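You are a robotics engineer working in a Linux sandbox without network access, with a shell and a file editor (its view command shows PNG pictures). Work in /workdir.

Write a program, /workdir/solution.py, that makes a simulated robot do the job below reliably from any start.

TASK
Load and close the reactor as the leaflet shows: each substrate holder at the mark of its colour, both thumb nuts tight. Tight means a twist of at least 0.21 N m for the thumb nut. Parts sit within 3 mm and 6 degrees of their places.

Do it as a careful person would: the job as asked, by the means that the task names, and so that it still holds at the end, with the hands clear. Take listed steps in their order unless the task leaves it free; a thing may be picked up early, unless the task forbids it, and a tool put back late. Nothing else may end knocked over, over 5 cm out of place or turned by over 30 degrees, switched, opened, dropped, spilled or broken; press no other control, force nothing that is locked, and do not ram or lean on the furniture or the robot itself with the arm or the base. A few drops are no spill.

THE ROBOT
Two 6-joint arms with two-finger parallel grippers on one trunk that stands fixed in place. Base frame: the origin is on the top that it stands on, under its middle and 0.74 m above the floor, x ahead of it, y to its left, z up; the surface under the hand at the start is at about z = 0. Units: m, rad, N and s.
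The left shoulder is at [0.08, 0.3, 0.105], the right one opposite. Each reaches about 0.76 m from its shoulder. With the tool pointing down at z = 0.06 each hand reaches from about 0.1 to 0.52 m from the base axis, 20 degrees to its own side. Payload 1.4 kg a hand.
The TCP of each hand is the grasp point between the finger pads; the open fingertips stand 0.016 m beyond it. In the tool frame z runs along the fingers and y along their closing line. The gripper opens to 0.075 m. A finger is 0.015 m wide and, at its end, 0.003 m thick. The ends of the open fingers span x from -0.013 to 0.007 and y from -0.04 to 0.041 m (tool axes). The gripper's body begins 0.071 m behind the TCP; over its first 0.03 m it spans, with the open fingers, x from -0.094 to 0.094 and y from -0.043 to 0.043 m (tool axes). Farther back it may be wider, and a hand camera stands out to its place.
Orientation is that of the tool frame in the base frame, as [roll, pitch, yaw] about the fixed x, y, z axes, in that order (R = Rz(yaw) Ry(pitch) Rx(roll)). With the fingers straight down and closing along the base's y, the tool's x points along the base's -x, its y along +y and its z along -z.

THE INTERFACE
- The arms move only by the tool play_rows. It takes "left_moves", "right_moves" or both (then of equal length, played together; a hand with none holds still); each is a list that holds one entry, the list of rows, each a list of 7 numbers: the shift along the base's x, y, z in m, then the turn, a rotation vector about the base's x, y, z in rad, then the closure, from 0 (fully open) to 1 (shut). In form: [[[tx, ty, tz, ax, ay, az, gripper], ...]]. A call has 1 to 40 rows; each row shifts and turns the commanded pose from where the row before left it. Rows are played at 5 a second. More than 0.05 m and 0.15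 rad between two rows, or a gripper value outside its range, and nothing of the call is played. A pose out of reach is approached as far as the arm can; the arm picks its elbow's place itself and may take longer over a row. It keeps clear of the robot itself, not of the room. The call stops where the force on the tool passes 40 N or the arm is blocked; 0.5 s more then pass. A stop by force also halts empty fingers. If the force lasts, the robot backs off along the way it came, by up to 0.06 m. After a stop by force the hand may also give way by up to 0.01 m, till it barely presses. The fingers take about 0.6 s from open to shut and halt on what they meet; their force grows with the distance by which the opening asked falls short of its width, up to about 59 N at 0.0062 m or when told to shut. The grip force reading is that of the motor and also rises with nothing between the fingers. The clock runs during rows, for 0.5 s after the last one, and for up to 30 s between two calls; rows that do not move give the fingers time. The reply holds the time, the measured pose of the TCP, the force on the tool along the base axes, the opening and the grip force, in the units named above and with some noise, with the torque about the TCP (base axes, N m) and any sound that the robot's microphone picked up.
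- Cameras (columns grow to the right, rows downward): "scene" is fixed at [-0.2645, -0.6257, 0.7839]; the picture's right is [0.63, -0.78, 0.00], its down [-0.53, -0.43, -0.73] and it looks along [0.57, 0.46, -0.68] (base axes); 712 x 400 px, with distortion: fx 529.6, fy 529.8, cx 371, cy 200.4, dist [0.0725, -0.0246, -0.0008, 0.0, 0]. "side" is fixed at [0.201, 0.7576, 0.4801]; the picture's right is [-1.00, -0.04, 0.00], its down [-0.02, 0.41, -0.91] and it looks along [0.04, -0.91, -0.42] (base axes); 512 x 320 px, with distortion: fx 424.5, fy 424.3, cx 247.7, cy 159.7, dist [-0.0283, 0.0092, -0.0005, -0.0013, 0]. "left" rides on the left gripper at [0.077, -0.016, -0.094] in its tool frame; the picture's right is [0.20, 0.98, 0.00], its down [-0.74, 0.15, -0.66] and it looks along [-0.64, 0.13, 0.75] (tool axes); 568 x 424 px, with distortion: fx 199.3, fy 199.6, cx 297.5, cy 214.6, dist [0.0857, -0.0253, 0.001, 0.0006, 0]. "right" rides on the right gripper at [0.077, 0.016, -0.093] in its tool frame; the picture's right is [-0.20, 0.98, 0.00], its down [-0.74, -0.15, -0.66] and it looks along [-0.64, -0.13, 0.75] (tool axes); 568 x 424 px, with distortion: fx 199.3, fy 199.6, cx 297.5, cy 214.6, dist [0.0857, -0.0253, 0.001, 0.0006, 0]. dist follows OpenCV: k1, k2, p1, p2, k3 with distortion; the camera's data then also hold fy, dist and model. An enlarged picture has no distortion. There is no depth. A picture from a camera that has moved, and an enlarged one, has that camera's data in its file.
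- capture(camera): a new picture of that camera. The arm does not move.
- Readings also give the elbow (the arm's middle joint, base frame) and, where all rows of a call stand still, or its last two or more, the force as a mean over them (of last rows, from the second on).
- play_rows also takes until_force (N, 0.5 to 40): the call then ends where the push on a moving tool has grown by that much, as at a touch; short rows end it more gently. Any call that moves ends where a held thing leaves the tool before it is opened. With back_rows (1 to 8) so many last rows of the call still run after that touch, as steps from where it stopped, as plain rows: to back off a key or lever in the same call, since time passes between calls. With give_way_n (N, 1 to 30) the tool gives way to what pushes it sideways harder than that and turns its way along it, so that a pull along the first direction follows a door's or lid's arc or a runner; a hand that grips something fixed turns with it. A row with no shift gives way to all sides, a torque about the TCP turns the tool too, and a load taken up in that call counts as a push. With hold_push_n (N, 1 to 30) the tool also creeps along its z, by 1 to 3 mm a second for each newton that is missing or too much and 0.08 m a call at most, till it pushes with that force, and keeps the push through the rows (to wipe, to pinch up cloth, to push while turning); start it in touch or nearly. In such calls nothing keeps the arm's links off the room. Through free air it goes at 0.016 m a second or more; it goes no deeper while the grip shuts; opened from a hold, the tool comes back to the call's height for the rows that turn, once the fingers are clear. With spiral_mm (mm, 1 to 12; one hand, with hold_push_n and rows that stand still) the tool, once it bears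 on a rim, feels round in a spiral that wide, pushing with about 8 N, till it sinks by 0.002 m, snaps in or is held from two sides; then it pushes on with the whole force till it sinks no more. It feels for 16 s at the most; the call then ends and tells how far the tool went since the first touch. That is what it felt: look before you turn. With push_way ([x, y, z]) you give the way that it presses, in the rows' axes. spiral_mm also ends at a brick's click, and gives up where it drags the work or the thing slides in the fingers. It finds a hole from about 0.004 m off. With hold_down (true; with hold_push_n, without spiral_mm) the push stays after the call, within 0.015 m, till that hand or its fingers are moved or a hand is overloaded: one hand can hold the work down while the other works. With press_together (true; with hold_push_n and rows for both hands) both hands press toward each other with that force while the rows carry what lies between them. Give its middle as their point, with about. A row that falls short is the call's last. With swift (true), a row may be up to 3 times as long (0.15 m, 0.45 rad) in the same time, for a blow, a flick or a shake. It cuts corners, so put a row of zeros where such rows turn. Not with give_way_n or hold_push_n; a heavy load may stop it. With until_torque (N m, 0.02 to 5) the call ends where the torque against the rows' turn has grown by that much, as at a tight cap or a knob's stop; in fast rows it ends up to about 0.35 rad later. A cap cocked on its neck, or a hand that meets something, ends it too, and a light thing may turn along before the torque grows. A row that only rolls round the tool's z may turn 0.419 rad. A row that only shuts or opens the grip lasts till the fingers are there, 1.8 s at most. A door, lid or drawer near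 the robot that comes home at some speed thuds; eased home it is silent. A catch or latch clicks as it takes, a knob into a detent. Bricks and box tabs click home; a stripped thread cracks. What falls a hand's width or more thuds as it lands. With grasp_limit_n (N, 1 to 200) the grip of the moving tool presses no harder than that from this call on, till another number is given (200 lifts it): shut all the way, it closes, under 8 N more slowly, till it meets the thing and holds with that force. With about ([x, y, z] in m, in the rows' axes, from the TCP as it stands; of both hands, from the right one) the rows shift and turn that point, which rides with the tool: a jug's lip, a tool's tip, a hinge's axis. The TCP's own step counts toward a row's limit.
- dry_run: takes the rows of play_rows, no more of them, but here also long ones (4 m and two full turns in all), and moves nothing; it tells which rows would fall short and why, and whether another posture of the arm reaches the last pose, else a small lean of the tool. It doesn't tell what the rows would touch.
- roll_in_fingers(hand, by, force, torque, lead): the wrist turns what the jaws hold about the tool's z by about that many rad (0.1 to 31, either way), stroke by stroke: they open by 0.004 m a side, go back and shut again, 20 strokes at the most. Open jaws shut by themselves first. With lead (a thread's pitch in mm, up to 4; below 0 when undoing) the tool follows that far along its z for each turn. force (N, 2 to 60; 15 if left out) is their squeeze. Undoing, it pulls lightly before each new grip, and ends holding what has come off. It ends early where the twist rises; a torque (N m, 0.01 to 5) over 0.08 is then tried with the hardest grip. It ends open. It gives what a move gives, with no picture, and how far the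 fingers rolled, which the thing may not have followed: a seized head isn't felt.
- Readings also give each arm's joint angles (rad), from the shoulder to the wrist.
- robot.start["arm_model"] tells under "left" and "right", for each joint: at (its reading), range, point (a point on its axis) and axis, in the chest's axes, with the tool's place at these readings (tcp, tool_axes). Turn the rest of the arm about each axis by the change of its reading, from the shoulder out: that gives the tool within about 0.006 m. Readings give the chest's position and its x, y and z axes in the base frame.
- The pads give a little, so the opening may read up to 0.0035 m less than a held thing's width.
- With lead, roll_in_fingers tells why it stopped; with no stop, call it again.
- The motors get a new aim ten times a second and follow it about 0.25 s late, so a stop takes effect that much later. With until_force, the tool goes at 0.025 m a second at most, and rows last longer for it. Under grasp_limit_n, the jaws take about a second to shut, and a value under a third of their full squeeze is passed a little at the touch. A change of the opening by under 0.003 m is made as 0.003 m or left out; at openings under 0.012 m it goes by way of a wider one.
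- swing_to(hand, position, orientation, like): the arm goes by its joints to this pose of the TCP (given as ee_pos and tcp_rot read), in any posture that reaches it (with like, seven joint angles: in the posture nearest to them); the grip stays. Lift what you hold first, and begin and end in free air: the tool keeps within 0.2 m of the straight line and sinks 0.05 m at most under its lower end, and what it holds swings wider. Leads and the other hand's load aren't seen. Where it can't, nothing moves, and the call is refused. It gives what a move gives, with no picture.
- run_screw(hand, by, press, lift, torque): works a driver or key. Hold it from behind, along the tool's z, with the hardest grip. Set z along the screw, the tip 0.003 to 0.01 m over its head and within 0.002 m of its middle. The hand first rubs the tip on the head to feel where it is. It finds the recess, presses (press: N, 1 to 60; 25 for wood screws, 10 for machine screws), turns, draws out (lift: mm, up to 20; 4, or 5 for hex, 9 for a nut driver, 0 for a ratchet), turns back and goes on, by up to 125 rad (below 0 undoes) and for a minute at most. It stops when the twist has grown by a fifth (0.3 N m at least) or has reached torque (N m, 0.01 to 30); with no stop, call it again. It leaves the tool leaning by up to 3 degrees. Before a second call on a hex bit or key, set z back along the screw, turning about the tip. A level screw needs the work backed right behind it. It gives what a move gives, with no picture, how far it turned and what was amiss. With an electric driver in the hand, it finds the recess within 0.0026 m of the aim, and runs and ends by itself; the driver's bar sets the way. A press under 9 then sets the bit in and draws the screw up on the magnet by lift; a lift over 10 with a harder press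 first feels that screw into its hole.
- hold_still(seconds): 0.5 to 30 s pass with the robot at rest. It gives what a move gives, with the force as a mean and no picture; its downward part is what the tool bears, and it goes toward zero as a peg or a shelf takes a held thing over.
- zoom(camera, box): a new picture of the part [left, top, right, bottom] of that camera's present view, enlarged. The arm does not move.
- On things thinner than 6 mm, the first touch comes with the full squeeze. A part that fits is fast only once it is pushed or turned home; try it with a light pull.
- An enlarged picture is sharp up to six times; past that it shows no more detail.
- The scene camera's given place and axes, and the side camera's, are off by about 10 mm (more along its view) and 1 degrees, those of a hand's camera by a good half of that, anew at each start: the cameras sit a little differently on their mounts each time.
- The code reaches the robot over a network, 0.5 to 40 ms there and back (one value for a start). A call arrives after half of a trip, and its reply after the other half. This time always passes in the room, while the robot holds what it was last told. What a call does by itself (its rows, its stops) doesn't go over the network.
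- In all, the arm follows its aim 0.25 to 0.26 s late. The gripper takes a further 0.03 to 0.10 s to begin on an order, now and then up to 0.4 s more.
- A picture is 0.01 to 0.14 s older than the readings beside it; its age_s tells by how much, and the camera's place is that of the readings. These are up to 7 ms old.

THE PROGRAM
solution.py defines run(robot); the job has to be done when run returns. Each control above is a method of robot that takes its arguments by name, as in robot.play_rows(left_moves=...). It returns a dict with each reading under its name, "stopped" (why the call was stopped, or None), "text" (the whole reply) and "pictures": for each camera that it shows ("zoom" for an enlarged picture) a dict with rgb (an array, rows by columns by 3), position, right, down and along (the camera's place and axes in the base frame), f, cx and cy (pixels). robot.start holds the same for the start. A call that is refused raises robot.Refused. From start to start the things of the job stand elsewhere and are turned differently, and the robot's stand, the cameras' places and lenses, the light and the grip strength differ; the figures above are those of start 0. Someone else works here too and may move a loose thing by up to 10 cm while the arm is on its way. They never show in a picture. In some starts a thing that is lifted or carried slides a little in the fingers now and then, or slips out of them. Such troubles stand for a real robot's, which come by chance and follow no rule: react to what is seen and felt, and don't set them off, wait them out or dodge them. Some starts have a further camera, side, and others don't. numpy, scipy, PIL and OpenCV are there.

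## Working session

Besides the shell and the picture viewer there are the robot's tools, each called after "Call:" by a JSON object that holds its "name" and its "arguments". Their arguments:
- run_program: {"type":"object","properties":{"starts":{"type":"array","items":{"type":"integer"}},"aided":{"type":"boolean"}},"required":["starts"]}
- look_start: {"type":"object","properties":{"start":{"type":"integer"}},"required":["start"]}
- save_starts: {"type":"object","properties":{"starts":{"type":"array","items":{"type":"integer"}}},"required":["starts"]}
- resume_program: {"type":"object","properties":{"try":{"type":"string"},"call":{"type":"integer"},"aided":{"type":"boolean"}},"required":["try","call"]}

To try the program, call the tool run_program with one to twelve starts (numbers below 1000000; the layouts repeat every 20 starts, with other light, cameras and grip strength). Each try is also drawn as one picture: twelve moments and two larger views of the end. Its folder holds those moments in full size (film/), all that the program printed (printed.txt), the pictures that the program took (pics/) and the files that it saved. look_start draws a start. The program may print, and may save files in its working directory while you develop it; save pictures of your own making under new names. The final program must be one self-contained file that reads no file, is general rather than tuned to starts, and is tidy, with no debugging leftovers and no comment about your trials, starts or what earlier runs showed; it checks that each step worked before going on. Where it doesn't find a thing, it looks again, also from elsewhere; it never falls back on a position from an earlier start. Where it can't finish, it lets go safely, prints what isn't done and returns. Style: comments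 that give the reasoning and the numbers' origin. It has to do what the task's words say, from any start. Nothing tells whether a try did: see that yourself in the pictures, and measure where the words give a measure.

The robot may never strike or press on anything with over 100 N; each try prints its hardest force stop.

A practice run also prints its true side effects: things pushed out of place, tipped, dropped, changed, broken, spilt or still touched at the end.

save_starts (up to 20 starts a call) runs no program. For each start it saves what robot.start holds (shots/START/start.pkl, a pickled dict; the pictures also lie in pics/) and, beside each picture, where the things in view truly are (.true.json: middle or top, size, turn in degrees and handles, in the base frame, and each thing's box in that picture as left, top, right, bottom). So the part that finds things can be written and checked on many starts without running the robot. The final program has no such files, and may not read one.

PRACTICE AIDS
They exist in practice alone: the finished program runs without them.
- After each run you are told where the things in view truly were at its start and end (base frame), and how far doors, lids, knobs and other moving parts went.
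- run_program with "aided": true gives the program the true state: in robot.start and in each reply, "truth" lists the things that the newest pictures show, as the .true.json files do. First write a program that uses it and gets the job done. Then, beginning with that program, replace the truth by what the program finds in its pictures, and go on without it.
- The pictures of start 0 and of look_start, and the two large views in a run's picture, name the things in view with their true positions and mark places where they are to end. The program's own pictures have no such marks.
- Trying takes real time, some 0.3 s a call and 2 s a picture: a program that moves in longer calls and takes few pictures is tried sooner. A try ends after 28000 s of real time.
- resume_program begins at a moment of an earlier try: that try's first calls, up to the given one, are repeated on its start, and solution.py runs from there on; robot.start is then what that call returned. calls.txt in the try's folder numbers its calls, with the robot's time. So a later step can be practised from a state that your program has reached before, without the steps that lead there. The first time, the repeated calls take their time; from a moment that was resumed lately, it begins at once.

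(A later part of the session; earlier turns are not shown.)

```bash
cd /workdir && cat src/40_arm.py
```

```text
# ---------------------------------------------------------------------------------------------
# The arms
# ---------------------------------------------------------------------------------------------

class Trouble(Exception):
    """A step did not work; the caller looks again and tries anew."""


class NoWay(Trouble):
    """No clear way was found, and nothing has moved."""


class Halted(Trouble):
    """The robot ended a move before its last row."""


def turns_about(axis, point, angles):
    """Frames (one for each angle) that turn about base axis 0, 1 or 2 through a point."""
    i, j = (axis + 1) % 3, (axis + 2) % 3
    frames = np.tile(np.eye(4), np.shape(angles) + (1, 1))
    frames[..., i, i] = frames[..., j, j] = np.cos(angles)
    frames[..., j, i] = np.sin(angles)
    frames[..., i, j] = -frames[..., j, i]
    frames[..., :3, 3] = point - frames[..., :3, :3] @ point
    return frames


def spread(frames, points):
    """The points (n x 3) as carried by each of the frames."""
    return np.asarray(points) @ np.swapaxes(frames[..., :3, :3], -1, -2) + frames[..., None, :3, 3]


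def squared_up(axes):
    """The rotation matrix nearest to three rounded axes."""
    u, _, v = np.linalg.svd(np.array(axes, float).T)
    return u @ v


class Linkage:
    """Kinematics of an arm as its motors read it. All methods also take stacks of poses."""

    JOINTS = [0, 1, 3, 4, 5, 6]  # the third of the seven readings is a dummy
    # In this posture the joints' axes lie along the base's z, y, y, y, x and z.
    SQUARE = np.array([0, 0, 1, 1, 1, 0]) * math.pi / 2
    AXES = (2, 1, 1, 1, 0, 2)

    def __init__(self, start, name):
        model = start['arm_model'][name]
        at, points, axes, self.range = (np.array(model[key], float)[self.JOINTS]
                                        for key in ('at', 'point', 'axis', 'range'))
        frame = pose(squared_up(start['chest axes']), start['chest position'])
        self.points, self.signs = np.zeros((6, 3)), np.zeros(6)
        for i in range(6):
            self.points[i] = apply(frame, points[i])
            self.signs[i] = np.sign((frame[:3, :3] @ axes[i])[self.AXES[i]])
            turn = rot(unit(axes[i]) * (self.SQUARE[i] - at[i]))
            frame = frame @ pose(turn, points[i] - turn @ points[i])
        self.square_tool = frame @ pose(squared_up(model['tool_axes']), model['tcp'])
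        self.wrist = np.append(self.points[5, :2], self.points[4, 2])  # where the last two axes meet
        self.bones = np.diff(self.flat(np.vstack([self.points[:4], self.wrist])))

    @staticmethod
    def flat(points):
        """Points in the arm's plane as z + ix, which a turn about y multiplies by exp(i angle)."""
        return points[..., 2] + 1j * points[..., 0]

    def links(self, joints):
        angles = (joints - self.SQUARE) * self.signs
        turns = (turns_about(self.AXES[i], self.points[i], angles[..., i]) for i in range(6))
        return list(itertools.accumulate(turns, np.matmul))

    def forward(self, joints):
        return self.links(joints)[-1] @ self.square_tool

    def backward(self, tools):
        """Joint angles with the elbow up; not a number where the arm is too short."""
        motion = tools @ inverse(self.square_tool)
        wrist = spread(motion, [self.wrist])[..., 0, :] - self.points[0]
        swing = np.arctan2(wrist[..., 1], wrist[..., 0])
        motion = turns_about(2, self.points[0], -swing) @ motion
        pitch = np.arctan2(motion[..., 0, 2], motion[..., 2, 2])
        tilt = -np.arcsin(np.clip(motion[..., 1, 2], -1, 1))
        roll = np.arctan2(motion[..., 1, 0], motion[..., 1, 1])
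        _, upper, lower, cuff = self.bones
        aim = self.flat(spread(motion, [self.wrist])[..., 0, :] - self.points[1]) - cuff * np.exp(1j * pitch)
        cosine = (abs(aim) ** 2 - abs(upper) ** 2 - abs(lower) ** 2) / abs(2 * upper * lower)
        bend = np.arccos(np.clip(cosine, -1, 1)) - np.angle(lower / upper)
        lift = np.angle(aim / (upper + lower * np.exp(1j * bend)))
        angles = np.stack([swing, lift, bend, pitch - lift - bend, tilt, roll], -1)
        return np.where(np.abs(cosine)[..., None] < 1, angles * self.signs + self.SQUARE, np.nan)

    def rates(self, joints, point):
        """Shift of a point on the hand, and the hand's turn, per radian of each joint (6 x 6)."""
        columns = []
        for i, link in enumerate(self.links(joints)):
            axis = link[:3, self.AXES[i]] * self.signs[i]
            columns.append(np.append(np.cross(axis, point - apply(link, self.points[i])), axis))
        return np.array(columns).T

    def spare(self, joints):
        """How far (rad) the arm is from the nearest end of a joint's range, or from losing a degree
        of freedom: at the ends of the third and fifth joints, and with the wrist over its foot."""
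        spare = np.minimum(joints - self.range[:, 0], self.range[:, 1] - joints)
        spare[..., [2, 4]] -= 0.25
        pitches = np.cumsum(((joints - self.SQUARE) * self.signs)[..., :4] * [0, 1, 1, 1], -1)
        wrist = np.exp(1j * pitches) @ self.bones
        return np.nan_to_num(np.minimum(spare.min(-1), np.angle(wrist) - 0.2), nan=-1.0)


PARKED = np.array([-0.7, -0.35, 1.65, 1.45, math.pi / 2, 0])  # drawn back, and swung to its own side


class Arm:
    """One arm with its hand and camera. Poses given to it and by it are true ones: its readings
    are corrected by 18 errors (a zero for each joint, a step of the base, a step of the tool)."""

    ERROR_SPREAD = np.repeat([0.025, 0.05, 8 * MM, 0.006, 1 * MM, 0.005], 3)
    # A sliding joint trails its command by DRAG (rad), on top of a trim for the arm's sag that is
    # learnt as it moves. At rest it sticks harder, and so it starts with a jump of about 0.006 rad.
    DRAG = np.array([4.5, 14, 7, 9.5, 10.5, 6.5]) * 0.001
    STIFFNESS = np.array([80, 80, 80, 10, 10, 10])  # N m per rad

    def __init__(self, robot, name):
        self.robot, self.name = robot, name
        self.linkage = Linkage(robot.start, name)
        self.errors, self.trim = np.zeros(18), np.zeros(6)
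        self.drift = np.eye(4)  # what the errors leave unexplained at the place where the hand works
        self.table = None  # its colour in this hand's camera
        self.closure = 0.0
        self.held, self.grip = None, None  # a part in the fingers, and its pose in the tool's frame
        self.take_readings(robot.start)
        self.command = self.joints
        picture = robot.start['pictures'][name]
        camera = pose(squared_up([picture[key] for key in ('right', 'down', 'along')]), picture['position'])
        self.mount = self.nominal_mount = inverse(self.linkage.forward(self.joints)) @ camera

    def take_readings(self, reply):
        self.joints = np.array(reply[self.name + '_joint angles'])[Linkage.JOINTS]
        self.opening = reply[self.name + '_width']
        self.force = np.array(reply[self.name + '_contact_force'])
        self.torque = np.array(reply[self.name + '_moment'])

    def corrections(self):
        return self.drift @ moved(np.eye(4), self.errors[6:12]), moved(np.eye(4), self.errors[12:])

    def tool_at(self, joints):
        base, tip = self.corrections()
        return base @ self.linkage.forward(joints + self.errors[:6]) @ tip

    def joints_for(self, tools):
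        base, tip = self.corrections()
        return self.linkage.backward(inverse(base) @ tools @ inverse(tip)) - self.errors[:6]

    def error_rates(self, joints):
        """The camera's step per unit of each error (6 x 18)."""
        tool = self.tool_at(joints)
        axes, camera = tool[:3, :3], (tool @ self.mount)[:3, 3]
        rates = np.zeros((6, 18))
        rates[:, :6] = self.linkage.rates(joints + self.errors[:6], camera - self.errors[6:9])
        rates[:, 6:12], rates[:, 12:] = np.eye(6), np.kron(np.eye(2), axes)
        rates[:3, 9:12] = np.cross(np.eye(3), camera).T
        rates[:3, 15:] = np.cross(axes.T, camera - tool[:3, 3]).T
        return rates

    @property
    def tool(self):
        return self.tool_at(self.joints)

    @property
    def parked(self):
        return np.abs(self.joints - PARKED).max() < 0.08

    def hand(self):
        return Body(hand_shape(max(self.opening, 0.0)), self.tool)

    def balls(self, joints):
        """Centres and radii of balls that enclose the arm: five for its foot and upper arm,
        five for the forearm and wrist, five for the hand and its camera."""
        links, points = self.linkage.links(joints + self.errors[:6]), self.linkage.points
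        centres = [spread(links[0], points[:1]), spread(links[1], np.linspace(points[1], points[2], 4)),
                   spread(links[2], np.linspace(points[2], points[3], 5)[1:]),
                   spread(links[3], [points[4] + 0.015 * EX]),
                   spread(links[5] @ self.linkage.square_tool,
                          [(-0.044, 0, -0.165), (-0.044, 0, -0.115), (-0.044, 0, -0.062),
                           (-0.008, 0, -0.012), self.mount[:3, 3] + [0.006, 0, -0.007]])]
        radii = [0.06, 0.055, 0.04, 0.04, 0.06, 0.045, 0.045, 0.045, 0.05, 0.05, 0.045, 0.045, 0.075, 0.04, 0.025]
        return np.concatenate(centres, axis=-2) + self.errors[6:9], np.array(radii)

    def rows_needed(self, path, shift, turn):
        """For each leg of a path of the joints, the rows it takes at so many metres or radians a row."""
        tools = self.linkage.forward(path)
        steps = np.array([step_between(a, b) for a, b in zip(tools, tools[1:])]).reshape(-1, 2, 3)
        return (np.linalg.norm(steps, axis=2) / [shift, turn]).max(1) + 1e-9

    def play(self, commands, in_touch=False, **options):
        """Command the joint angles in turn, one a row."""
        commands = np.clip(commands, *(self.linkage.range + [0.004, -0.004]).T)
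        if (self.linkage.spare(commands) < min(self.linkage.spare(self.command) - 0.03, -0.1)).any():
            raise Trouble(f'the {self.name} arm cannot reach there')
        corners = np.vstack([self.command, commands])
        commands = np.vstack([np.linspace(a, b, math.ceil(rows) + 1)[1:]
                              for a, b, rows in zip(corners, commands, self.rows_needed(corners, 0.047, 0.143))])
        dragged = [self.joints]
        for command in commands - self.trim:
            dragged.append(np.clip(dragged[-1], command - self.DRAG, command + self.DRAG))
        for first in range(0, len(commands), 40):
            batch = commands[first:first + 40]
            tools = self.linkage.forward(np.vstack([self.command, batch]))
            rows = [step_between(a, b).tolist() + [self.closure] for a, b in zip(tools, tools[1:])]
            reply = self.robot.play_rows(**{self.name + '_moves': [rows]}, **options)
            self.take_readings(reply)
            self.command = batch[-1]
            if reply['stopped'] or 'out of reach' in reply['text']:
                self.command = self.joints
                raise Halted(f"the {self.name} arm stopped: {reply['stopped'] or 'out of reach'}")
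        if not in_touch:
            slid = np.ptp(dragged, axis=0) > 0.003
            self.trim = np.clip(self.trim + 0.7 * slid * (dragged[-1] - self.joints), -0.04, 0.04)
        return reply

    def follow(self, waypoints):
        """Go through the joint angles, easing in and out, and more slowly with a load."""
        trim, pace = self.trim, 0.7 if self.held else 1.0
        corners = np.vstack([self.command, np.array(waypoints) + trim])
        path = np.vstack([np.linspace(a, b, 20) for a, b in zip(corners, corners[1:])])
        rows = np.maximum(self.rows_needed(path, 0.035, 0.135), np.abs(np.diff(path, axis=0)).max(1) / 0.135)
        done = np.append(0, np.cumsum(rows / pace))
        self.drift = np.eye(4)
        shares = np.cumsum([0.4] + [1] * max(0, math.ceil(done[-1] - 1.2)) + [0.6, 0.2, 0])
        self.play(np.array([np.interp(shares / shares[-1] * done[-1], done, joint) for joint in path.T]).T)
        for _ in range(3):  # a wrist joint may still be under way
            if (np.abs(self.command - trim - self.joints)[3:] > self.DRAG[3:] + 0.015).any():
                dbg('  waiting', (self.command - self.joints) * 1e3)  #DBG
                self.play([self.command] * 2)
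                self.trim[3:] = trim[3:]

    def bend(self, joints):
        """How far each joint gives under one newton that pushes the TCP up."""
        return self.linkage.rates(joints, self.linkage.forward(joints)[:3, 3])[2] / self.STIFFNESS

    def carry(self, part):
        """Note which part is in the fingers from now on, if any, and allow for its weight."""
        for load, sign in ((self.held, -1), (part, 1)):
            if load:
                self.trim = self.trim + sign * load.kind.weight * self.bend(self.joints)
        self.held = part

    def within_reach(self, tool):
        """Joint angles for the pose, leant outward about the TCP as far as the wrist needs."""
        across = unit(np.cross(tool[:3, 3] - self.linkage.points[0], UP))
        joints = self.joints_for(np.array([moved(tool, np.append([0, 0, 0], across * lean * DEG))
                                           for lean in range(50)]))
        reached = self.linkage.spare(joints) > 0.025
        if not reached.any():
            raise Trouble(f'the {self.name} arm cannot reach there')
        return joints[reached.argmax()]

    def steer(self, path, in_touch=False, push=0.0, **options):
        """Take the joints along the path, leading each by its drag. At the end the lead is taken
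        off, since a joint on the verge of sliding is shaken loose by the next one that moves.
        To push down (N), each joint is led further by as much as that force bends it."""
        path = np.vstack([self.joints, path])
        moving = np.ptp(path, axis=0) > 0.0025
        leads = moving * self.DRAG * np.sign(np.diff(path, axis=0))
        bent = path - push * np.array([self.bend(joints) for joints in path])
        ready = np.linspace(self.command - self.trim, bent[0] + 0.8 * leads[0], 3)[1:]
        commands = np.vstack([ready, bent[1:] + leads, bent[-1] + leads[-1], bent[-1] + 0.2 * leads[-1]])
        self.play(commands + self.trim, in_touch or push > 0, **options)
        dbg('  steer', len(path), 'left', (path[-1] - self.joints) * 1e3, step_between(self.tool, self.tool_at(path[-1]))[:3] * 1e3, 'trim', (self.trim * 1e3).round(), 'F', self.force, self.torque)  #DBG

    def relax(self):
        """Stop pushing against whatever the hand touches."""
        self.steer([self.joints], in_touch=True)

    def glide(self, tool, pace=6 * MM, **how):
        """Go straight to the pose at up to pace metres a row."""
        start = self.tool
        step = step_between(start, tool)
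        count = math.ceil(max(norm(step[:3]) / pace, norm(step[3:]) / 0.05, 2))
        self.steer([self.within_reach(moved(start, share * step))
                    for share in np.arange(1, count + 1) / count], **how)

    def settle(self, tool, tolerance, patience=4):
        """Go to the pose, and correct until the readings put the TCP that close."""
        for _ in range(patience):
            self.glide(tool)
            if norm(tool[:3, 3] - self.tool[:3, 3]) < tolerance:
                break

    def shift(self, point, step, **how):
        """Move so that a point that rides on the tool makes the step."""
        self.glide(moved(pose(at=point), step) @ pose(at=-point) @ self.tool, **how)

    def wiggle(self, point, step, push):
        """Make the step while twisting to and fro about the vertical through the point.
        Friction then works against the twist, and hardly against the push."""
        start = pose(at=-point) @ self.tool
        self.steer([self.within_reach(moved(pose(rot(UP * 0.15 * math.sin(4 * math.pi * share)), point),
                                            share * step) @ start)
                    for share in np.linspace(0, 1, 17)[1:]], push=push)

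    def rates(self, point):
        return self.linkage.rates(self.joints + self.errors[:6], point)

    def nudge(self, point, step, turning):
        """Shift the point level (and turn it about the vertical) by less than the joints' jumps.
        Only the light wrist joints move, and each backs off first, so that it is already sliding
        when it gets to its goal. That repeats to 0.5 mm."""
        rates, change = self.rates(point), np.zeros(6)
        wanted, wrist = ([0, 1, 5], [3, 4, 5]) if turning else ([0, 1], [3, 4])
        change[wrist] = np.linalg.solve(rates[np.ix_(wanted, wrist)], step[wanted])
        goal = self.joints + change
        back = goal + (np.abs(change) > 0.0012) * np.where(rates[2] > 0.02, 0.018, -0.018)  # never downward
        self.steer(np.vstack([(self.joints + back) / 2, np.linspace(back, goal, 4)]))

    def dip_way(self, point):
        """The point's step for each metre that the shoulder alone lowers it."""
        rate = self.rates(point)[:, 1]
        return rate / -rate[2]

    def dip(self, point, height, depth):
        """Lower the point through a height of free air and then by a depth, by the shoulder alone.
        That lies about as high as the work, so the way is nearly straight down, and friction holds
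        all other joints where they are."""
        rate = self.rates(point)[2, 1]
        goal = self.joints[1] - (height + depth) / rate
        for _ in range(3):
            self.steer(self.joints + np.outer([1 / 3, 2 / 3, 1], np.eye(6)[1] * (goal - self.joints[1])), True)
            if (self.joints[1] - goal) * rate < depth + MM:
                break
            self.trim[1] += 0.5 * (goal - self.joints[1])  # a stretched arm sticks harder

    def set_fingers(self, opening, squeeze=200):
        self.closure = float(np.clip(1 - opening / FULL_OPENING, 0, 1))
        reply = self.play([self.command] * 3, grasp_limit_n=squeeze)
        dbg('  fingers', opening, self.opening, reply[self.name + '_finger_force'])  #DBG

    def look(self, points=None, margin=0.0):
        """A view from the hand's camera, enlarged to the points and margin metres around them."""
        whole = self.robot.start['pictures'][self.name]
        size = np.array(whole['rgb'].shape[1::-1])
        low, high = np.zeros(2), size
        if points is not None:
            local = apply(inverse(self.tool @ self.mount), points)
            local[:, 2] = np.maximum(local[:, 2], 0.03)
            flat = np.clip(local[:, :2] / local[:, 2:], -1.5, 1.5)
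            square = (flat ** 2).sum(1, keepdims=True)
            bulge = 1 + whole['dist'][0] * square + whole['dist'][1] * square ** 2
            pixels = whole['f'] * flat * bulge + [whole['cx'], whole['cy']]
            around = whole['f'] * margin * np.sqrt(1 + square) / local[:, 2:]
            low, high = np.maximum((pixels - around).min(0), 0), np.minimum((pixels + around).max(0), size)
            half = np.maximum(high - low, size / 6) / 2  # past six times there is no more detail
            middle = np.clip((low + high) / 2, half, size - half)
            low, high = middle - half, middle + half
        box = [int(round(edge)) for edge in (*low, *high)]
        view = View(self.robot.zoom(camera=self.name, box=box)['pictures']['zoom'], self.tool @ self.mount)
        view.hand, view.table = self.hand(), self.table
        keep('view', (self.name, view.frame, view.hand.frame, self.opening, self.table))  #DBG
        return view
```

```bash
cd /workdir && cat src/70_handle.py
```

```text
# ---------------------------------------------------------------------------------------------
# Picking up and putting down
# ---------------------------------------------------------------------------------------------

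class Handler(Planner):
    def over(self, room, tool, least):
        """Joint angles above the pose, high enough to travel from, or else as clear as can be."""
        postures = [room.arm.within_reach(shifted(tool, UP * least))]
        with contextlib.suppress(Trouble):
            for height in np.arange(least + 0.01, 0.2, 0.01):
                postures.append(room.arm.within_reach(shifted(tool, UP * height)))
        return postures[np.minimum(room.arm_gap(np.array(postures)), 0.012).argmax()]

    def rise(self, arm, least=0.03):
        arm.glide(arm.tool_at(self.over(self.room(arm), arm.tool, least)), 8 * MM)

    def approach(self, arm, tool, opening):
        """Bring the empty hand over the pose."""
        self.park(self.other(arm))
        room = self.room(arm)
        arm.closure = 1 - opening / FULL_OPENING
        room.go_to_first([self.over(room, tool, 0.04)])

    def pick(self, arm, part, hold, opening):
        """Come down on the part in two stages, looking before each, and grip it."""
        kind, tool = part.kind, part.frame @ hold
        deeper = 1.5 * MM * min(sum(norm((tool - failed)[:3, 3]) < 0.02 for failed in self.failed_picks), 2)
        self.failed_picks.append(tool)
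        self.approach(arm, part.frame @ hold, opening)
        for gone in self.forget_gone(sort_pixels(arm.look(part.corners, 0.09)), part.at, 0.1):
            raise Trouble(f'the {gone.name} has been moved')
        fingers = apply(part.frame @ hold, hand_shape(opening).corners)
        height = part.corners[:, 2].max() - fingers[:, 2].min() + 5 * MM
        for doubt, above, tolerance in ((8 * MM, height, 2.5 * MM), (2 * MM, 0.0, 1.5 * MM)):
            view, before = arm.look(part.corners, 0.02), part.frame
            share = refit([view], part, leeway([doubt, doubt, 1 * MM], [0.005, 0.005, 0.02]), 5 * MM,
                          [view.hand] + self.bodies([part]), good=0.9)
            dbg('pick', part.name, share, step_between(before, part.frame) * 1e3)  #DBG
            keep('pick', (kind.name, part.frame))  #DBG
            if share < 0.55:
                raise Trouble(f'the {part.name} does not lie as it did')
            tool = part.frame @ hold @ pose(at=UP * deeper)
            between_fingers = UP - tool[2, 1] * tool[:3, 1]
            arm.settle(shifted(tool, between_fingers * above / between_fingers[2]), tolerance)
        arm.set_fingers(0)
        if not kind.fills(arm.opening):
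            arm.set_fingers(opening)
            raise Trouble(f'the fingers have missed the {part.name}')
        self.failed_picks.pop()
        # The pads centre the part between them and turn it square.
        grip = inverse(arm.tool) @ part.frame
        dbg('gripped', arm.opening, step_between(inverse(hold), grip) * 1e3)  #DBG
        arm.grip = pose(turn_onto((grip @ hold)[:3, 1], EY) @ grip[:3, :3], grip[:3, 3] * [1, 0, 1])
        part.taken_from = part.frame
        arm.carry(part)

    def let_go(self, arm, room):
        part = arm.held
        part.frame = arm.tool @ arm.grip
        arm.carry(None)
        arm.set_fingers(part.kind.width + room)
        self.rise(arm)

    def set_down(self, arm, frame):
        """Carry the held part to the frame and leave it there."""
        part, room = arm.held, self.room(arm)
        tool = self.landing(arm, frame)
        self.rise(arm)
        room.go_to_first([self.over(room, tool, 0.03)])
        with contextlib.suppress(Trouble):
            self.see_grip(arm, arm.look(apply(arm.tool @ arm.grip, part.shape.corners), 0.015), anew=True)
        tool = self.landing(arm, frame)
        arm.settle(shifted(tool, 8 * MM * UP), 3 * MM)
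        arm.glide(shifted(tool, -2.5 * MM * UP), 3 * MM, in_touch=True)
        arm.relax()
        self.let_go(arm, ROOM_TO_PICK)
        part.frame = pose(frame[:3, :3], np.append(part.at[:2], frame[2, 3]))

    def take_bearings(self, arm, points):
        """Correct the hand's pose by where the block shows, with the parts that sit snugly in it.
        Returns a close view of the points."""
        snug = [part for part in self.parts if part.place is not None and part.kind not in (HOLDER, NUT)]
        block = joined([self.block] + snug)
        wide, close = arm.look(block.corners, 0.01), arm.look(points, 0.012)
        others = [each.hand() for each in self.arms] + self.bodies([self.block] + snug)
        others += [Body(each.held.shape, each.tool @ each.grip) for each in self.arms if each.held]
        fresh = np.array_equal(arm.drift, np.eye(4))
        share = refit([wide, close], block, leeway(4 * MM, 0.015), 5 * MM, others, good=0.9 if fresh else 0.75)
        dbg('bearings', arm.name, share, step_between(self.block.frame, block.frame) * 1e3)  #DBG
        if share < 0.5:
            raise Trouble('the block is not where it was')
        correction = self.block.frame @ inverse(block.frame)
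        arm.drift = correction @ arm.drift
        for thing in (close, close.hand):
            thing.frame = correction @ thing.frame
        close.correction = correction  #DBG
        return close

    def see_grip(self, arm, view, anew):
        """Find how the part sits in the fingers: it can pivot about their closing line, and slide."""
        part, tool = arm.held, view.hand.frame
        expected, others = tool @ arm.grip, [view.hand] + self.bodies()
        pads = tool @ pose(at=(0, 0, FINGERTIP - part.kind.bite / 2))
        loose = leeway([3 * MM, 0.5 * MM, 2 * MM], [0.01, 0.1, 0.02], tool[:3, :3])
        # One picture tells distance poorly, so once that is known it is left alone if possible.
        line = np.append(unit(expected[:3, 3] - view.at), [0, 0, 0])
        searches = [(loose + np.outer(line, line) / (0.2 * MM) ** 2, (-1, 0, 1), [(0, 0)]),
                    (loose, (-7, -5, -3, -2, -1, 0, 1, 2, 3, 5, 7), [(0, 0), (0, 2), (0, 4), (0, 7), (-2, 0), (2, 0), (-4, 0), (4, 0)])]
        best = (-1.0, None)
        for weight, pivots, slides in searches[anew:]:
            for pivot, (aside, out) in itertools.product(pivots, slides):
                part.frame = pads @ pose(rot(EY * 0.035 * pivot), (aside * MM, 0, out * MM)) @ inverse(pads) @ expected
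                fit([view], [part], {part: weight}, COARSE_TO_FINE[-3:], others)
                step = step_between(expected, part.frame)
                # Rims lie close together and are easily mixed up: in doubt the part has not moved.
                score = support(view, part, others, 0.3 * MM)[0] - min(norm(step[3:]) + 10 * norm(step[:3]), 0.1)
                best = max(best, (score, part.frame), key=lambda found: found[0])
            if best[0] > 0.65:
                break
        dbg('grip', best[0], step_between(arm.grip, inverse(tool) @ best[1]) * 1e3)  #DBG
        if best[0] < 0.3:
            raise Trouble(f'it does not show how the {part.name} is held')
        part.frame = best[1]
        arm.grip = inverse(tool) @ part.frame

    def call_watcher(self, arm):
        """Have the other hand look at the held part from the side, if it can get there."""
        watcher, corners = self.other(arm), apply(arm.tool @ arm.grip, arm.held.shape.corners)
        unsure = (self.block.frame[:3, 0] if arm.held.kind is BAR
                  else unit((arm.tool @ arm.mount)[:3, 3] - corners.mean(0)))
        for slants in ((45 * DEG, 75 * DEG), (30 * DEG, 60 * DEG)):
            with contextlib.suppress(NoWay):
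                self.face(watcher, corners, (0.2, 0.38), slants, lambda sights: 0.7 * (sights @ unsure) ** 2, [arm.hand()])
                self.take_bearings(watcher, corners - 0.02 * UP)
                return

    def ask_watcher(self, arm):
        """Correct the hand's pose by where the other hand sees the held part: above all along the
        line of sight of its own camera, and for the bar in every way."""
        part, before = arm.held, arm.held.frame
        view = self.other(arm).look(part.corners, 0.02)
        own_sight = turn_onto(UP, (arm.tool @ arm.mount)[:3, 3] - part.at)
        loose = leeway(4 * MM, 0.02) if part.kind is BAR else leeway([1 * MM, 1 * MM, 3 * MM], 0.005, own_sight)
        share = refit([view], part, loose, 5 * MM if part.kind is BAR else 2 * MM,
                      [view.hand, arm.hand()] + self.bodies(), good=0.9, across=view.frame[:3, :3])
        dbg('watch', share, step_between(before, part.frame) * 1e3, 'from', unit(view.at - part.at), norm(view.at - part.at))  #DBG
        keep('watch', (part.kind.name, part.frame, self.block.frame, arm.hand().frame, before))  #DBG
        if share > 0.55:
            arm.drift = part.frame @ inverse(before) @ arm.drift
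        return share > 0.55

    def sight(self, arm, anew=False):
        """See where the hand is over the block, and how the part sits in the fingers."""
        kind, corners = arm.held.kind, apply(arm.tool @ arm.grip, arm.held.shape.corners)
        # The bar hides the block from the hand that holds it.
        view = arm.look(corners, 0.012) if kind is BAR else self.take_bearings(arm, np.vstack([corners, corners - 0.02 * UP]))
        self.see_grip(arm, view, anew)
        if kind is not BAR: keep('sight', (kind.name, inverse(view.correction) @ arm.held.frame, inverse(view.correction) @ self.block.frame))  #DBG
        for _ in range(3):
            if self.other(arm).parked or self.ask_watcher(arm):
                return
            self.call_watcher(arm)
            arm.held.frame = arm.tool @ arm.grip
        self.park(self.other(arm))

    def bring(self, arm, hold, x):
        """Bring the held part to just over its place."""
        self.park(self.other(arm))
        kind, room = arm.held.kind, self.room(arm)
        tools, costs = seating_costs(room, kind, self.seat(kind, x), hold)
        if costs.min() == math.inf:
            raise Trouble(f'the {arm.held.name} cannot be put in as it is held')
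        tool, depth = tools[costs.argmin()], kind.entry - kind.seat
        self.rise(arm)
        room.go_to_first([self.over(room, tool, depth + 0.02)])
        arm.glide(shifted(tool, UP * (depth + 10 * MM)))
        self.sight(arm, anew=True)

    def misalignment(self, arm, x):
        """The middle of the held part's underside, and the step that would take it to where it
        begins to enter."""
        part, block = arm.held, self.block
        part.frame = arm.tool @ arm.grip
        axis = part.axis * np.sign(part.axis[2])
        foot = part.at - part.kind.half * axis
        if part.kind is BAR:
            turn = min((step_between(part.frame, frame)[3:] for frame in around(block.frame, BAR)), key=norm)
        else:
            turn = rotvec(turn_onto(axis, block.axis))
        miss = np.append(apply(block.frame, (x, 0, part.kind.entry)) - foot, turn)
        dbg(' miss', miss * 1e3, [(t['centre'], t['tilt']) for t in self.robot.last.get('truth') or [] if 'centre' in t and norm(t['centre'] - part.at) < 0.012])  #DBG
        return foot, miss

    def line_up(self, arm, x, aim):
        """Hover about 6 mm up, so that a dip would land the part at aim from its place."""
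        for tolerance in np.linspace(0.5, 1.2, 16) * MM:
            foot, miss = self.misalignment(arm, x)
            height, way = -miss[2], arm.dip_way(foot)
            landing = miss + aim - height * way
            off = norm(landing[:2]) + abs(landing[5]) * STUDS[1]
            if not 3 * MM < height < 10 * MM or off > 4 * MM or norm(landing[3:5]) > 0.03:
                arm.shift(foot, miss + aim - 6 * MM * way)
                self.sight(arm)
            elif off > tolerance:
                dbg('NUDGE', landing * 1e3)  #DBG
                arm.nudge(foot, landing, arm.held.kind is BAR)
            else:
                break

    def press_home(self, arm, x):
        """Lower the part; wherever it sticks, work it to and fro and push a little harder.
        Tells whether it got past the rim."""
        kind, push, before, step = arm.held.kind, 0, 0.0, 7 * MM
        limit = 25 if kind in (LINER, LID) else 5  # only these two are push fits
        for _ in range(20):
            self.sight(arm)
            foot, miss = self.misalignment(arm, x)
            depth, left = miss[2], kind.entry - kind.seat - miss[2]
            stuck = depth - before < 0.6 * step
            if left < 3 * MM and push >= min(limit, 10) and depth - before < 1.5 * MM:
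                break
            if stuck and depth < 3 * MM and (push >= min(limit, 10) or norm(miss[:2]) > 1.8 * MM):
                return False
            if left < -4 * MM or depth - before < 1 * MM and push >= limit:
                break
            push = min(push + 5 * (stuck or left < 3 * MM and push < 10), limit)
            dbg('PUSH', push)  #DBG
            before, step = depth, np.clip(left, 2 * MM, 8 * MM if push else 14 * MM)
            miss[:2] *= depth < 5 * MM or not (push or kind is BAR)  # from then on the bore or stud guides it
            miss[2] = -step if depth > 3 * MM else -4 * MM
            if push and kind is not BAR:
                arm.wiggle(foot, miss, push)
            else:
                arm.shift(foot, miss, push=push, in_touch=True)
        arm.relax()
        self.sight(arm)
        self.misalignment(arm, x)  #DBG
        return depth > 3 * MM

    def start_thread(self, arm, x):
        """Press the nut lightly onto the stud's tip, where it centres itself, and turn it so that
        the thread catches. Tells whether it got there."""
        for depth in (0.8 * MM, 0, -1 * MM):  # once it has been pressed, the height seen matters less
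            self.sight(arm)
            foot, miss = self.misalignment(arm, x)
            if norm(miss[:2]) > 2.2 * MM:
                break
            on_tip = miss[2] > depth and norm(miss[:2]) < 1.3 * MM
            miss[2], miss[5] = min(miss[2] - 2 * MM, 0), -NUT.turns[1] * on_tip
            arm.shift(foot, miss, push=3)
            if on_tip:
                arm.relax()
                self.sight(arm); self.misalignment(arm, x)  #DBG
                return True
        return False

    def dip_in(self, arm, x):
        """Line the held part up and dip it in. If it lands on the rim, lift it and aim a little aside.
        The other hand watches from then on, and from the start at the studs, which are hard to see."""
        kind, aim = arm.held.kind, np.zeros(6)
        for attempt in range(7):
            if attempt in (2, 4) or attempt == 0 and kind.entry == STUD_TOP:
                self.call_watcher(arm)
                self.sight(arm)
            self.line_up(arm, x, aim)
            foot, miss = self.misalignment(arm, x)
            above = arm.tool
            dbg('DIP', attempt)  #DBG
            arm.dip(foot, -miss[2], 4 * MM if kind is NUT else 7 * MM)
            if self.start_thread(arm, x) if kind is NUT else self.press_home(arm, x):
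                return
            arm.glide(above, in_touch=True)
            self.sight(arm)
            aim[:3] = 0.6 * MM * math.sqrt(attempt) * rot(UP * 2.4 * attempt)[0]  # a sunflower spiral
        raise Trouble(f'the {arm.held.name} does not go in')

    def is_partly_in(self, arm, x):
        miss = self.misalignment(arm, x)[1]
        return norm(miss[:2]) < 5 * MM and miss[2] > 3 * MM and norm(miss[3:]) < 10 * DEG

    def insert(self, arm, hold, x):
        """Put the part that has just been gripped in its place, and let go of it."""
        if self.is_partly_in(arm, x):
            self.press_home(arm, x)
        else:
            self.bring(arm, hold, x)
            slid = step_between(inverse(hold), arm.grip)
            if norm(slid[:3]) > 6 * MM or norm(slid[3:]) > 6 * DEG:
                self.bring(arm, inverse(arm.grip), x)
            self.dip_in(arm, x)
        self.let_go(arm, ROOM_TO_LET_GO)

    def height_on_axis(self, view, part, seat, expected):
        """The height of the part's underside if the view shows it on the vertical through its seat."""
        kind, others, best = part.kind, [arm.hand() for arm in self.arms] + self.bodies([part]), (0.5, math.inf)
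        heights = np.arange(min(kind.seat, NUT_DOWN), kind.entry + MM, 1.5 * MM)
        for height, turn in itertools.product([expected, *heights], (0, 10, 20) if kind is NUT else (0,)):
            guess = Part(kind, seat @ pose(rot(UP * turn * DEG), UP * (height - kind.seat)))
            fit([view], [guess], {guess: leeway([0.3 * MM, 0.3 * MM, 2 * MM], [0.01, 0.01, 0.1])},
                COARSE_TO_FINE[-4:], others)
            share, length = support(view, guess, others)
            seen = guess.at[2] - kind.half
            score = share * min(length / 25, 1) - min(20 * abs(seen - expected), 0.1)
            if score > best[0]: self.seat_guess = guess.frame  #DBG
            best = max(best, (score, seen))
        dbg('SEAT', part.name, best[0], (best[1] - expected) * 1e3, step_between(seat, getattr(self, 'seat_guess', seat)) * 1e3)  #DBG
        keep('seat', (kind.name, inverse(view.correction) @ getattr(self, 'seat_guess', seat), inverse(view.correction) @ self.block.frame))  #DBG
        return best[1]

    def check_place(self, arm, part, x, expected):
        """See whether the part is at x with its underside at the expected height; in doubt, also
        from elsewhere. One that stands proud of its seat still counts as loose."""
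        kind, seat, seen = part.kind, self.seat(part.kind, x), []
        corners = apply(seat, kind.shape.corners)
        span = np.vstack([corners, corners + UP * (kind.entry - kind.seat)])
        span = span[span[:, 2] > BLOCK_TOP]
        part.frame = shifted(seat, UP * (expected - kind.seat))
        arm = arm if self.other(arm).parked else self.other(arm)  # a watching hand sees it better
        while len(seen) < 3 and all(abs(height - expected) > 2.5 * MM for height in seen):
            if seen:
                last = unit((arm.tool @ arm.mount)[:3, 3] - part.at)
                self.face(arm, span, (0.17, 0.3), (25 * DEG, 55 * DEG), lambda sights: sights @ last,
                          self.bodies([part, self.block]))
            seen.append(self.height_on_axis(self.take_bearings(arm, span), part, seat, expected))
        height = expected if abs(seen[-1] - expected) <= 2.5 * MM else np.median(seen)
        if height == math.inf:
            self.forget(part)
            raise Trouble(f'the {part.name} is not in its place')
        part.frame = shifted(seat, UP * (height - kind.seat))
        part.place = x if height <= kind.seat else None
```

```bash
cd /workdir && cat src/75_nuts.py src/80_job.py
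```

```text
# ---------------------------------------------------------------------------------------------
# Screwing the nuts down
# ---------------------------------------------------------------------------------------------

PITCH = 1.25 * MM / (2 * math.pi)  # M8, per radian
NUT_OPENING = 46 * MM
# The task asks for 0.21 N m; the joints' friction adds up to 0.15 N m to the reading.
TIGHT = 0.45
# The pads slip on the knurl at about 0.012 N m for each newton, so this grip cannot overdo it.
NUT_SQUEEZE = 55
NUT_ON_PADS = -3 * MM  # under load the knurl tends to roll off the pads' front edge


class Fitter(Handler):
    def plan_strokes(self, nut):
        """The arm with the longest clockwise stroke on the nut, its tool pose at the start of that
        stroke (from the nut's middle), and the stroke's angle."""
        best, notch = (0.0, None), 5 * DEG
        for arm in self.arms:
            room = self.room(arm, [nut], alone=True)
            for lean in np.arange(-45, 46, 5) * DEG:
                holds = turns_about(2, np.zeros(3), -np.arange(0, 4 * math.pi, notch)) @ grasp(NUT, lean, NUT_ON_PADS)
                tools = pose(at=nut.at) @ holds
                joints = arm.joints_for(tools)
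                good = (arm.linkage.spare(joints) > 0.07) & (joints[:, 2] > 0.95)
                good[good] = room.arm_gap(joints[good], with_fingers=False) > 8 * MM
                good[good] = room.gap(spread(tools[good], hand_shape(NUT_OPENING).skin)) > 4 * MM
                first = 0
                for last in range(len(good)):
                    first = first if good[last] else last + 1
                    stroke = (last - first) * notch
                    score = stroke * math.cos(1.5 * lean)
                    best = max(best, (score, arm, holds[min(first, last)], stroke), key=lambda way: way[0])
        if best[0] < 20 * DEG:
            raise Trouble('no arm can turn the thumb nut')
        dbg('ARC', best[1].name, best[3] / DEG, angle_between(best[2][:3, 2], -UP) / DEG)  #DBG
        return best[1:]

    def screw(self, nut):
        """Run the nut down to its spring pack or, once it is there, give it up to two thirds of a turn.
        Tells whether it got tight."""
        arm, hold, stroke = self.plan_strokes(nut)
        lowest = min(NUT_DOWN, nut.at[2] - NUT.half - 0.8 * MM)

        def turn(start, end, gripping):
            angles = np.linspace(start, end, math.ceil(abs(end - start) / 0.125) + 1)[1:]
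            tools = turns_about(2, nut.at, -angles) @ pose(at=nut.at) @ hold
            tools[:, 2, 3] -= gripping * PITCH * (angles - start)
            # A light push helps the thread to catch.
            arm.steer(arm.joints_for(tools), gripping, 3 * (gripping and to_go(NUT_DOWN) > 7 * math.pi))
            nut.frame = moved(nut.frame, -gripping * (end - start) * np.append(PITCH * UP, UP))

        def to_go(height):
            return (nut.at[2] - NUT.half - height) / PITCH

        self.approach(arm, pose(at=nut.at) @ hold, NUT_OPENING)
        self.take_bearings(arm, nut.corners)
        arm.settle(pose(at=nut.at) @ hold, 1.5 * MM)
        angle, twist = 0.0, 0.0
        while twist < TIGHT and to_go(lowest) > 0:
            if angle:
                turn(angle, 0, False)
            angle = 0.0
            arm.set_fingers(0, NUT_SQUEEZE)
            if not NUT.fills(arm.opening):
                raise Trouble('the fingers have missed the thumb nut')
            while twist < TIGHT and to_go(lowest) > 0 and angle < stroke - DEG:
                # The twist can only be read at rest, so the last 0.8 mm are made in small steps.
                step = min(max(to_go(NUT_DOWN + 0.8 * MM), 4 * DEG if twist > 0.2 else 10 * DEG), stroke - angle)
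                turn(angle, angle + step, True)
                angle, twist = angle + step, arm.torque[2]
                dbg('TQ', round(twist * 100), arm.force.round(), round(arm.opening * 1e4), round(angle / DEG), round(nut.at[2] * 1e3, 2))  #DBG
            arm.set_fingers(NUT_OPENING)
        self.rise(arm)
        self.check_place(arm, nut, nut.place, nut.at[2] - NUT.half)
        if twist >= TIGHT and to_go(NUT_DOWN + 1.5 * MM) > 0:
            raise Trouble('the thumb nut binds before it is down')
        return twist >= TIGHT


# ---------------------------------------------------------------------------------------------
# The job
# ---------------------------------------------------------------------------------------------

PATIENCE = 14  # moves and mishaps allowed for each of the leaflet's steps


class Hopeless(Exception):
    """The job cannot be finished."""


class Job(Fitter):
    def __init__(self, robot):
        super().__init__(robot)
        self.surveyed = False
        self.in_work = None  # the part last taken in hand, and its place
        # Tightening one nut eases the other, so the nuts take turns until three in a row are tight.
        self.turns_at_nuts, self.tight_in_a_row = 0, 0

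    def undone(self):
        fitted = {(part.kind, part.place) for part in self.parts}
        return [step for step in LEAFLET if step not in fitted]

    def next_part(self, kind, x):
        """The part to put in at x. Near and upright ones go first, which makes room for the awkward ones."""
        for searched in range(3):
            if searched:
                self.sought_in_vain.clear()
                self.search()
            parts = [part for part in self.loose_parts(kind) if part.colour == self.colour_for(kind, x)]
            if parts:
                return min(parts, key=lambda part: norm(part.at - self.seat(kind, x)[:3, 3]) - 0.3 * part.axis[2])
        raise Hopeless(f'a {kind.name} is nowhere to be seen')

    def move_part(self, kind, x):
        """Take a part of the kind to its place, or one stopover nearer to it."""
        part = self.next_part(kind, x)
        if norm((part.at - self.seat(kind, x)[:3, 3])[:2]) > MM:
            self.inspect(part)
        arm, hold, opening, stopover = self.plan(part, x)
        self.pick(arm, part, hold, opening)
        self.in_work = part, x
        if stopover is None:
            self.insert(arm, hold, x)
            self.check_place(arm, part, x, kind.seat)
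        else:
            self.set_down(arm, stopover)
        if kind is NUT and part.place is not None:
            self.screw(part)  # on the stud's tip it is easily knocked off

    def tighten(self):
        x = STUDS[self.turns_at_nuts % 2]
        nut = next(part for part in self.parts if (part.kind, part.place) == (NUT, x))
        self.in_work = nut, x
        self.tight_in_a_row = self.tight_in_a_row + 1 if self.screw(nut) else 0
        self.turns_at_nuts += 1

    def advance(self):
        """Do the next thing that is to be done."""
        if not self.colours:
            self.calibrate()
        elif not self.surveyed:
            self.survey()
            self.surveyed = True
            self.search()
        elif self.undone():
            self.move_part(*self.undone()[0])
        else:
            self.tighten()
        self.in_work = None
        snapshot(self)  #DBG

    def put_aside(self, arm):
        """Set the held part down at the nearest free place, upright if the grip allows.
        The bar is best put back on its strips of wood."""
        frames = sorted((way[0] for way in self.stopovers(arm.held)),
                        key=lambda frame: norm(frame[:3, 3] - arm.tool[:3, 3]) - frame[2, 2])
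        frames.insert(0 if arm.held.kind is BAR else len(frames), arm.held.taken_from)
        for frame in frames:
            with contextlib.suppress(Trouble):
                self.landing(arm, frame)
                break
        else:
            raise Trouble(f'there is nowhere to put the {arm.held.name} down')
        self.set_down(arm, frame)

    def free_hands(self):
        """Leave whatever is in the fingers where it is safe, and get clear of things."""
        for arm in self.arms:
            arm.relax()
            if arm.held and not arm.held.kind.fills(arm.opening):  # it has slipped out
                arm.held.frame = arm.tool @ arm.grip
                self.forget(arm.held)
                arm.carry(None)
            if arm.held and self.is_partly_in(arm, self.in_work[1]):
                self.let_go(arm, ROOM_TO_LET_GO)
            elif arm.held:
                self.put_aside(arm)
            elif arm.closure == 1:
                arm.set_fingers(max(arm.opening + ROOM_TO_LET_GO, 0.03))
            if self.room(arm).arm_gap(arm.joints) < 0.01:
                with contextlib.suppress(Trouble):  # a detour may still lead away from here
                    self.rise(arm)

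    def recover(self):
        """After a mishap: free the hands, and look how things stand now."""
        self.free_hands()
        if self.in_work:
            part, x = self.in_work
            arm = self.check_block()
            self.in_work = None
            if norm((part.at - self.seat(part.kind, x)[:3, 3])[:2]) < 0.02:  # it may have got home all the same
                self.parts += [part] * (part not in self.parts)
                self.check_place(arm, part, x, part.kind.seat if part.place is None else part.at[2] - part.kind.half)
        if self.surveyed:
            self.search()

    def work(self):
        tries, upset = collections.Counter(), False
        while self.undone() or self.tight_in_a_row < 3:
            stage = self.surveyed, len(self.undone())
            tries[stage] += 1
            if tries[stage] > PATIENCE:
                raise Hopeless('the same step has failed too often')
            if _clock[1] > 3000: raise Hopeless('time cap')  #DBG
            try:
                if upset:
                    self.recover()
                self.advance()
                upset = False
            except (Trouble, self.robot.Refused) as trouble:
                print(f'Looking again: {trouble}.')
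                dbg('TROUBLE', trouble, '>'.join(f.name for f in __import__('traceback').extract_tb(trouble.__traceback__)))  #DBG
                upset = True

    def finish(self):
        """Draw both hands back, and tell how far the job has got."""
        for _ in range(3):
            with contextlib.suppress(Trouble, self.robot.Refused):
                self.free_hands()
                for arm in self.arms:
                    self.park(arm)
                break
        undone = collections.Counter(kind.name for kind, _ in self.undone())
        for name, count in undone.items():
            print(f'Not done: {count} x {name} not in place.')
        if self.tight_in_a_row < 3:
            print('Not done: the thumb nuts are not tight.')
        elif not undone:
            print('The reactor is loaded and closed.')


def run(robot):
    robot = Log(robot)  #DBG
    job = Job(robot)
    try:
        for arm in job.arms:  # up and back from the parts, before anything is known of them
            with contextlib.suppress(Halted):
                arm.follow([np.append(-0.25, PARKED[1:])])
        job.work()
    except Hopeless as reason:
        print(f'Giving up: {reason}.')
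    finally:
        job.finish()
```

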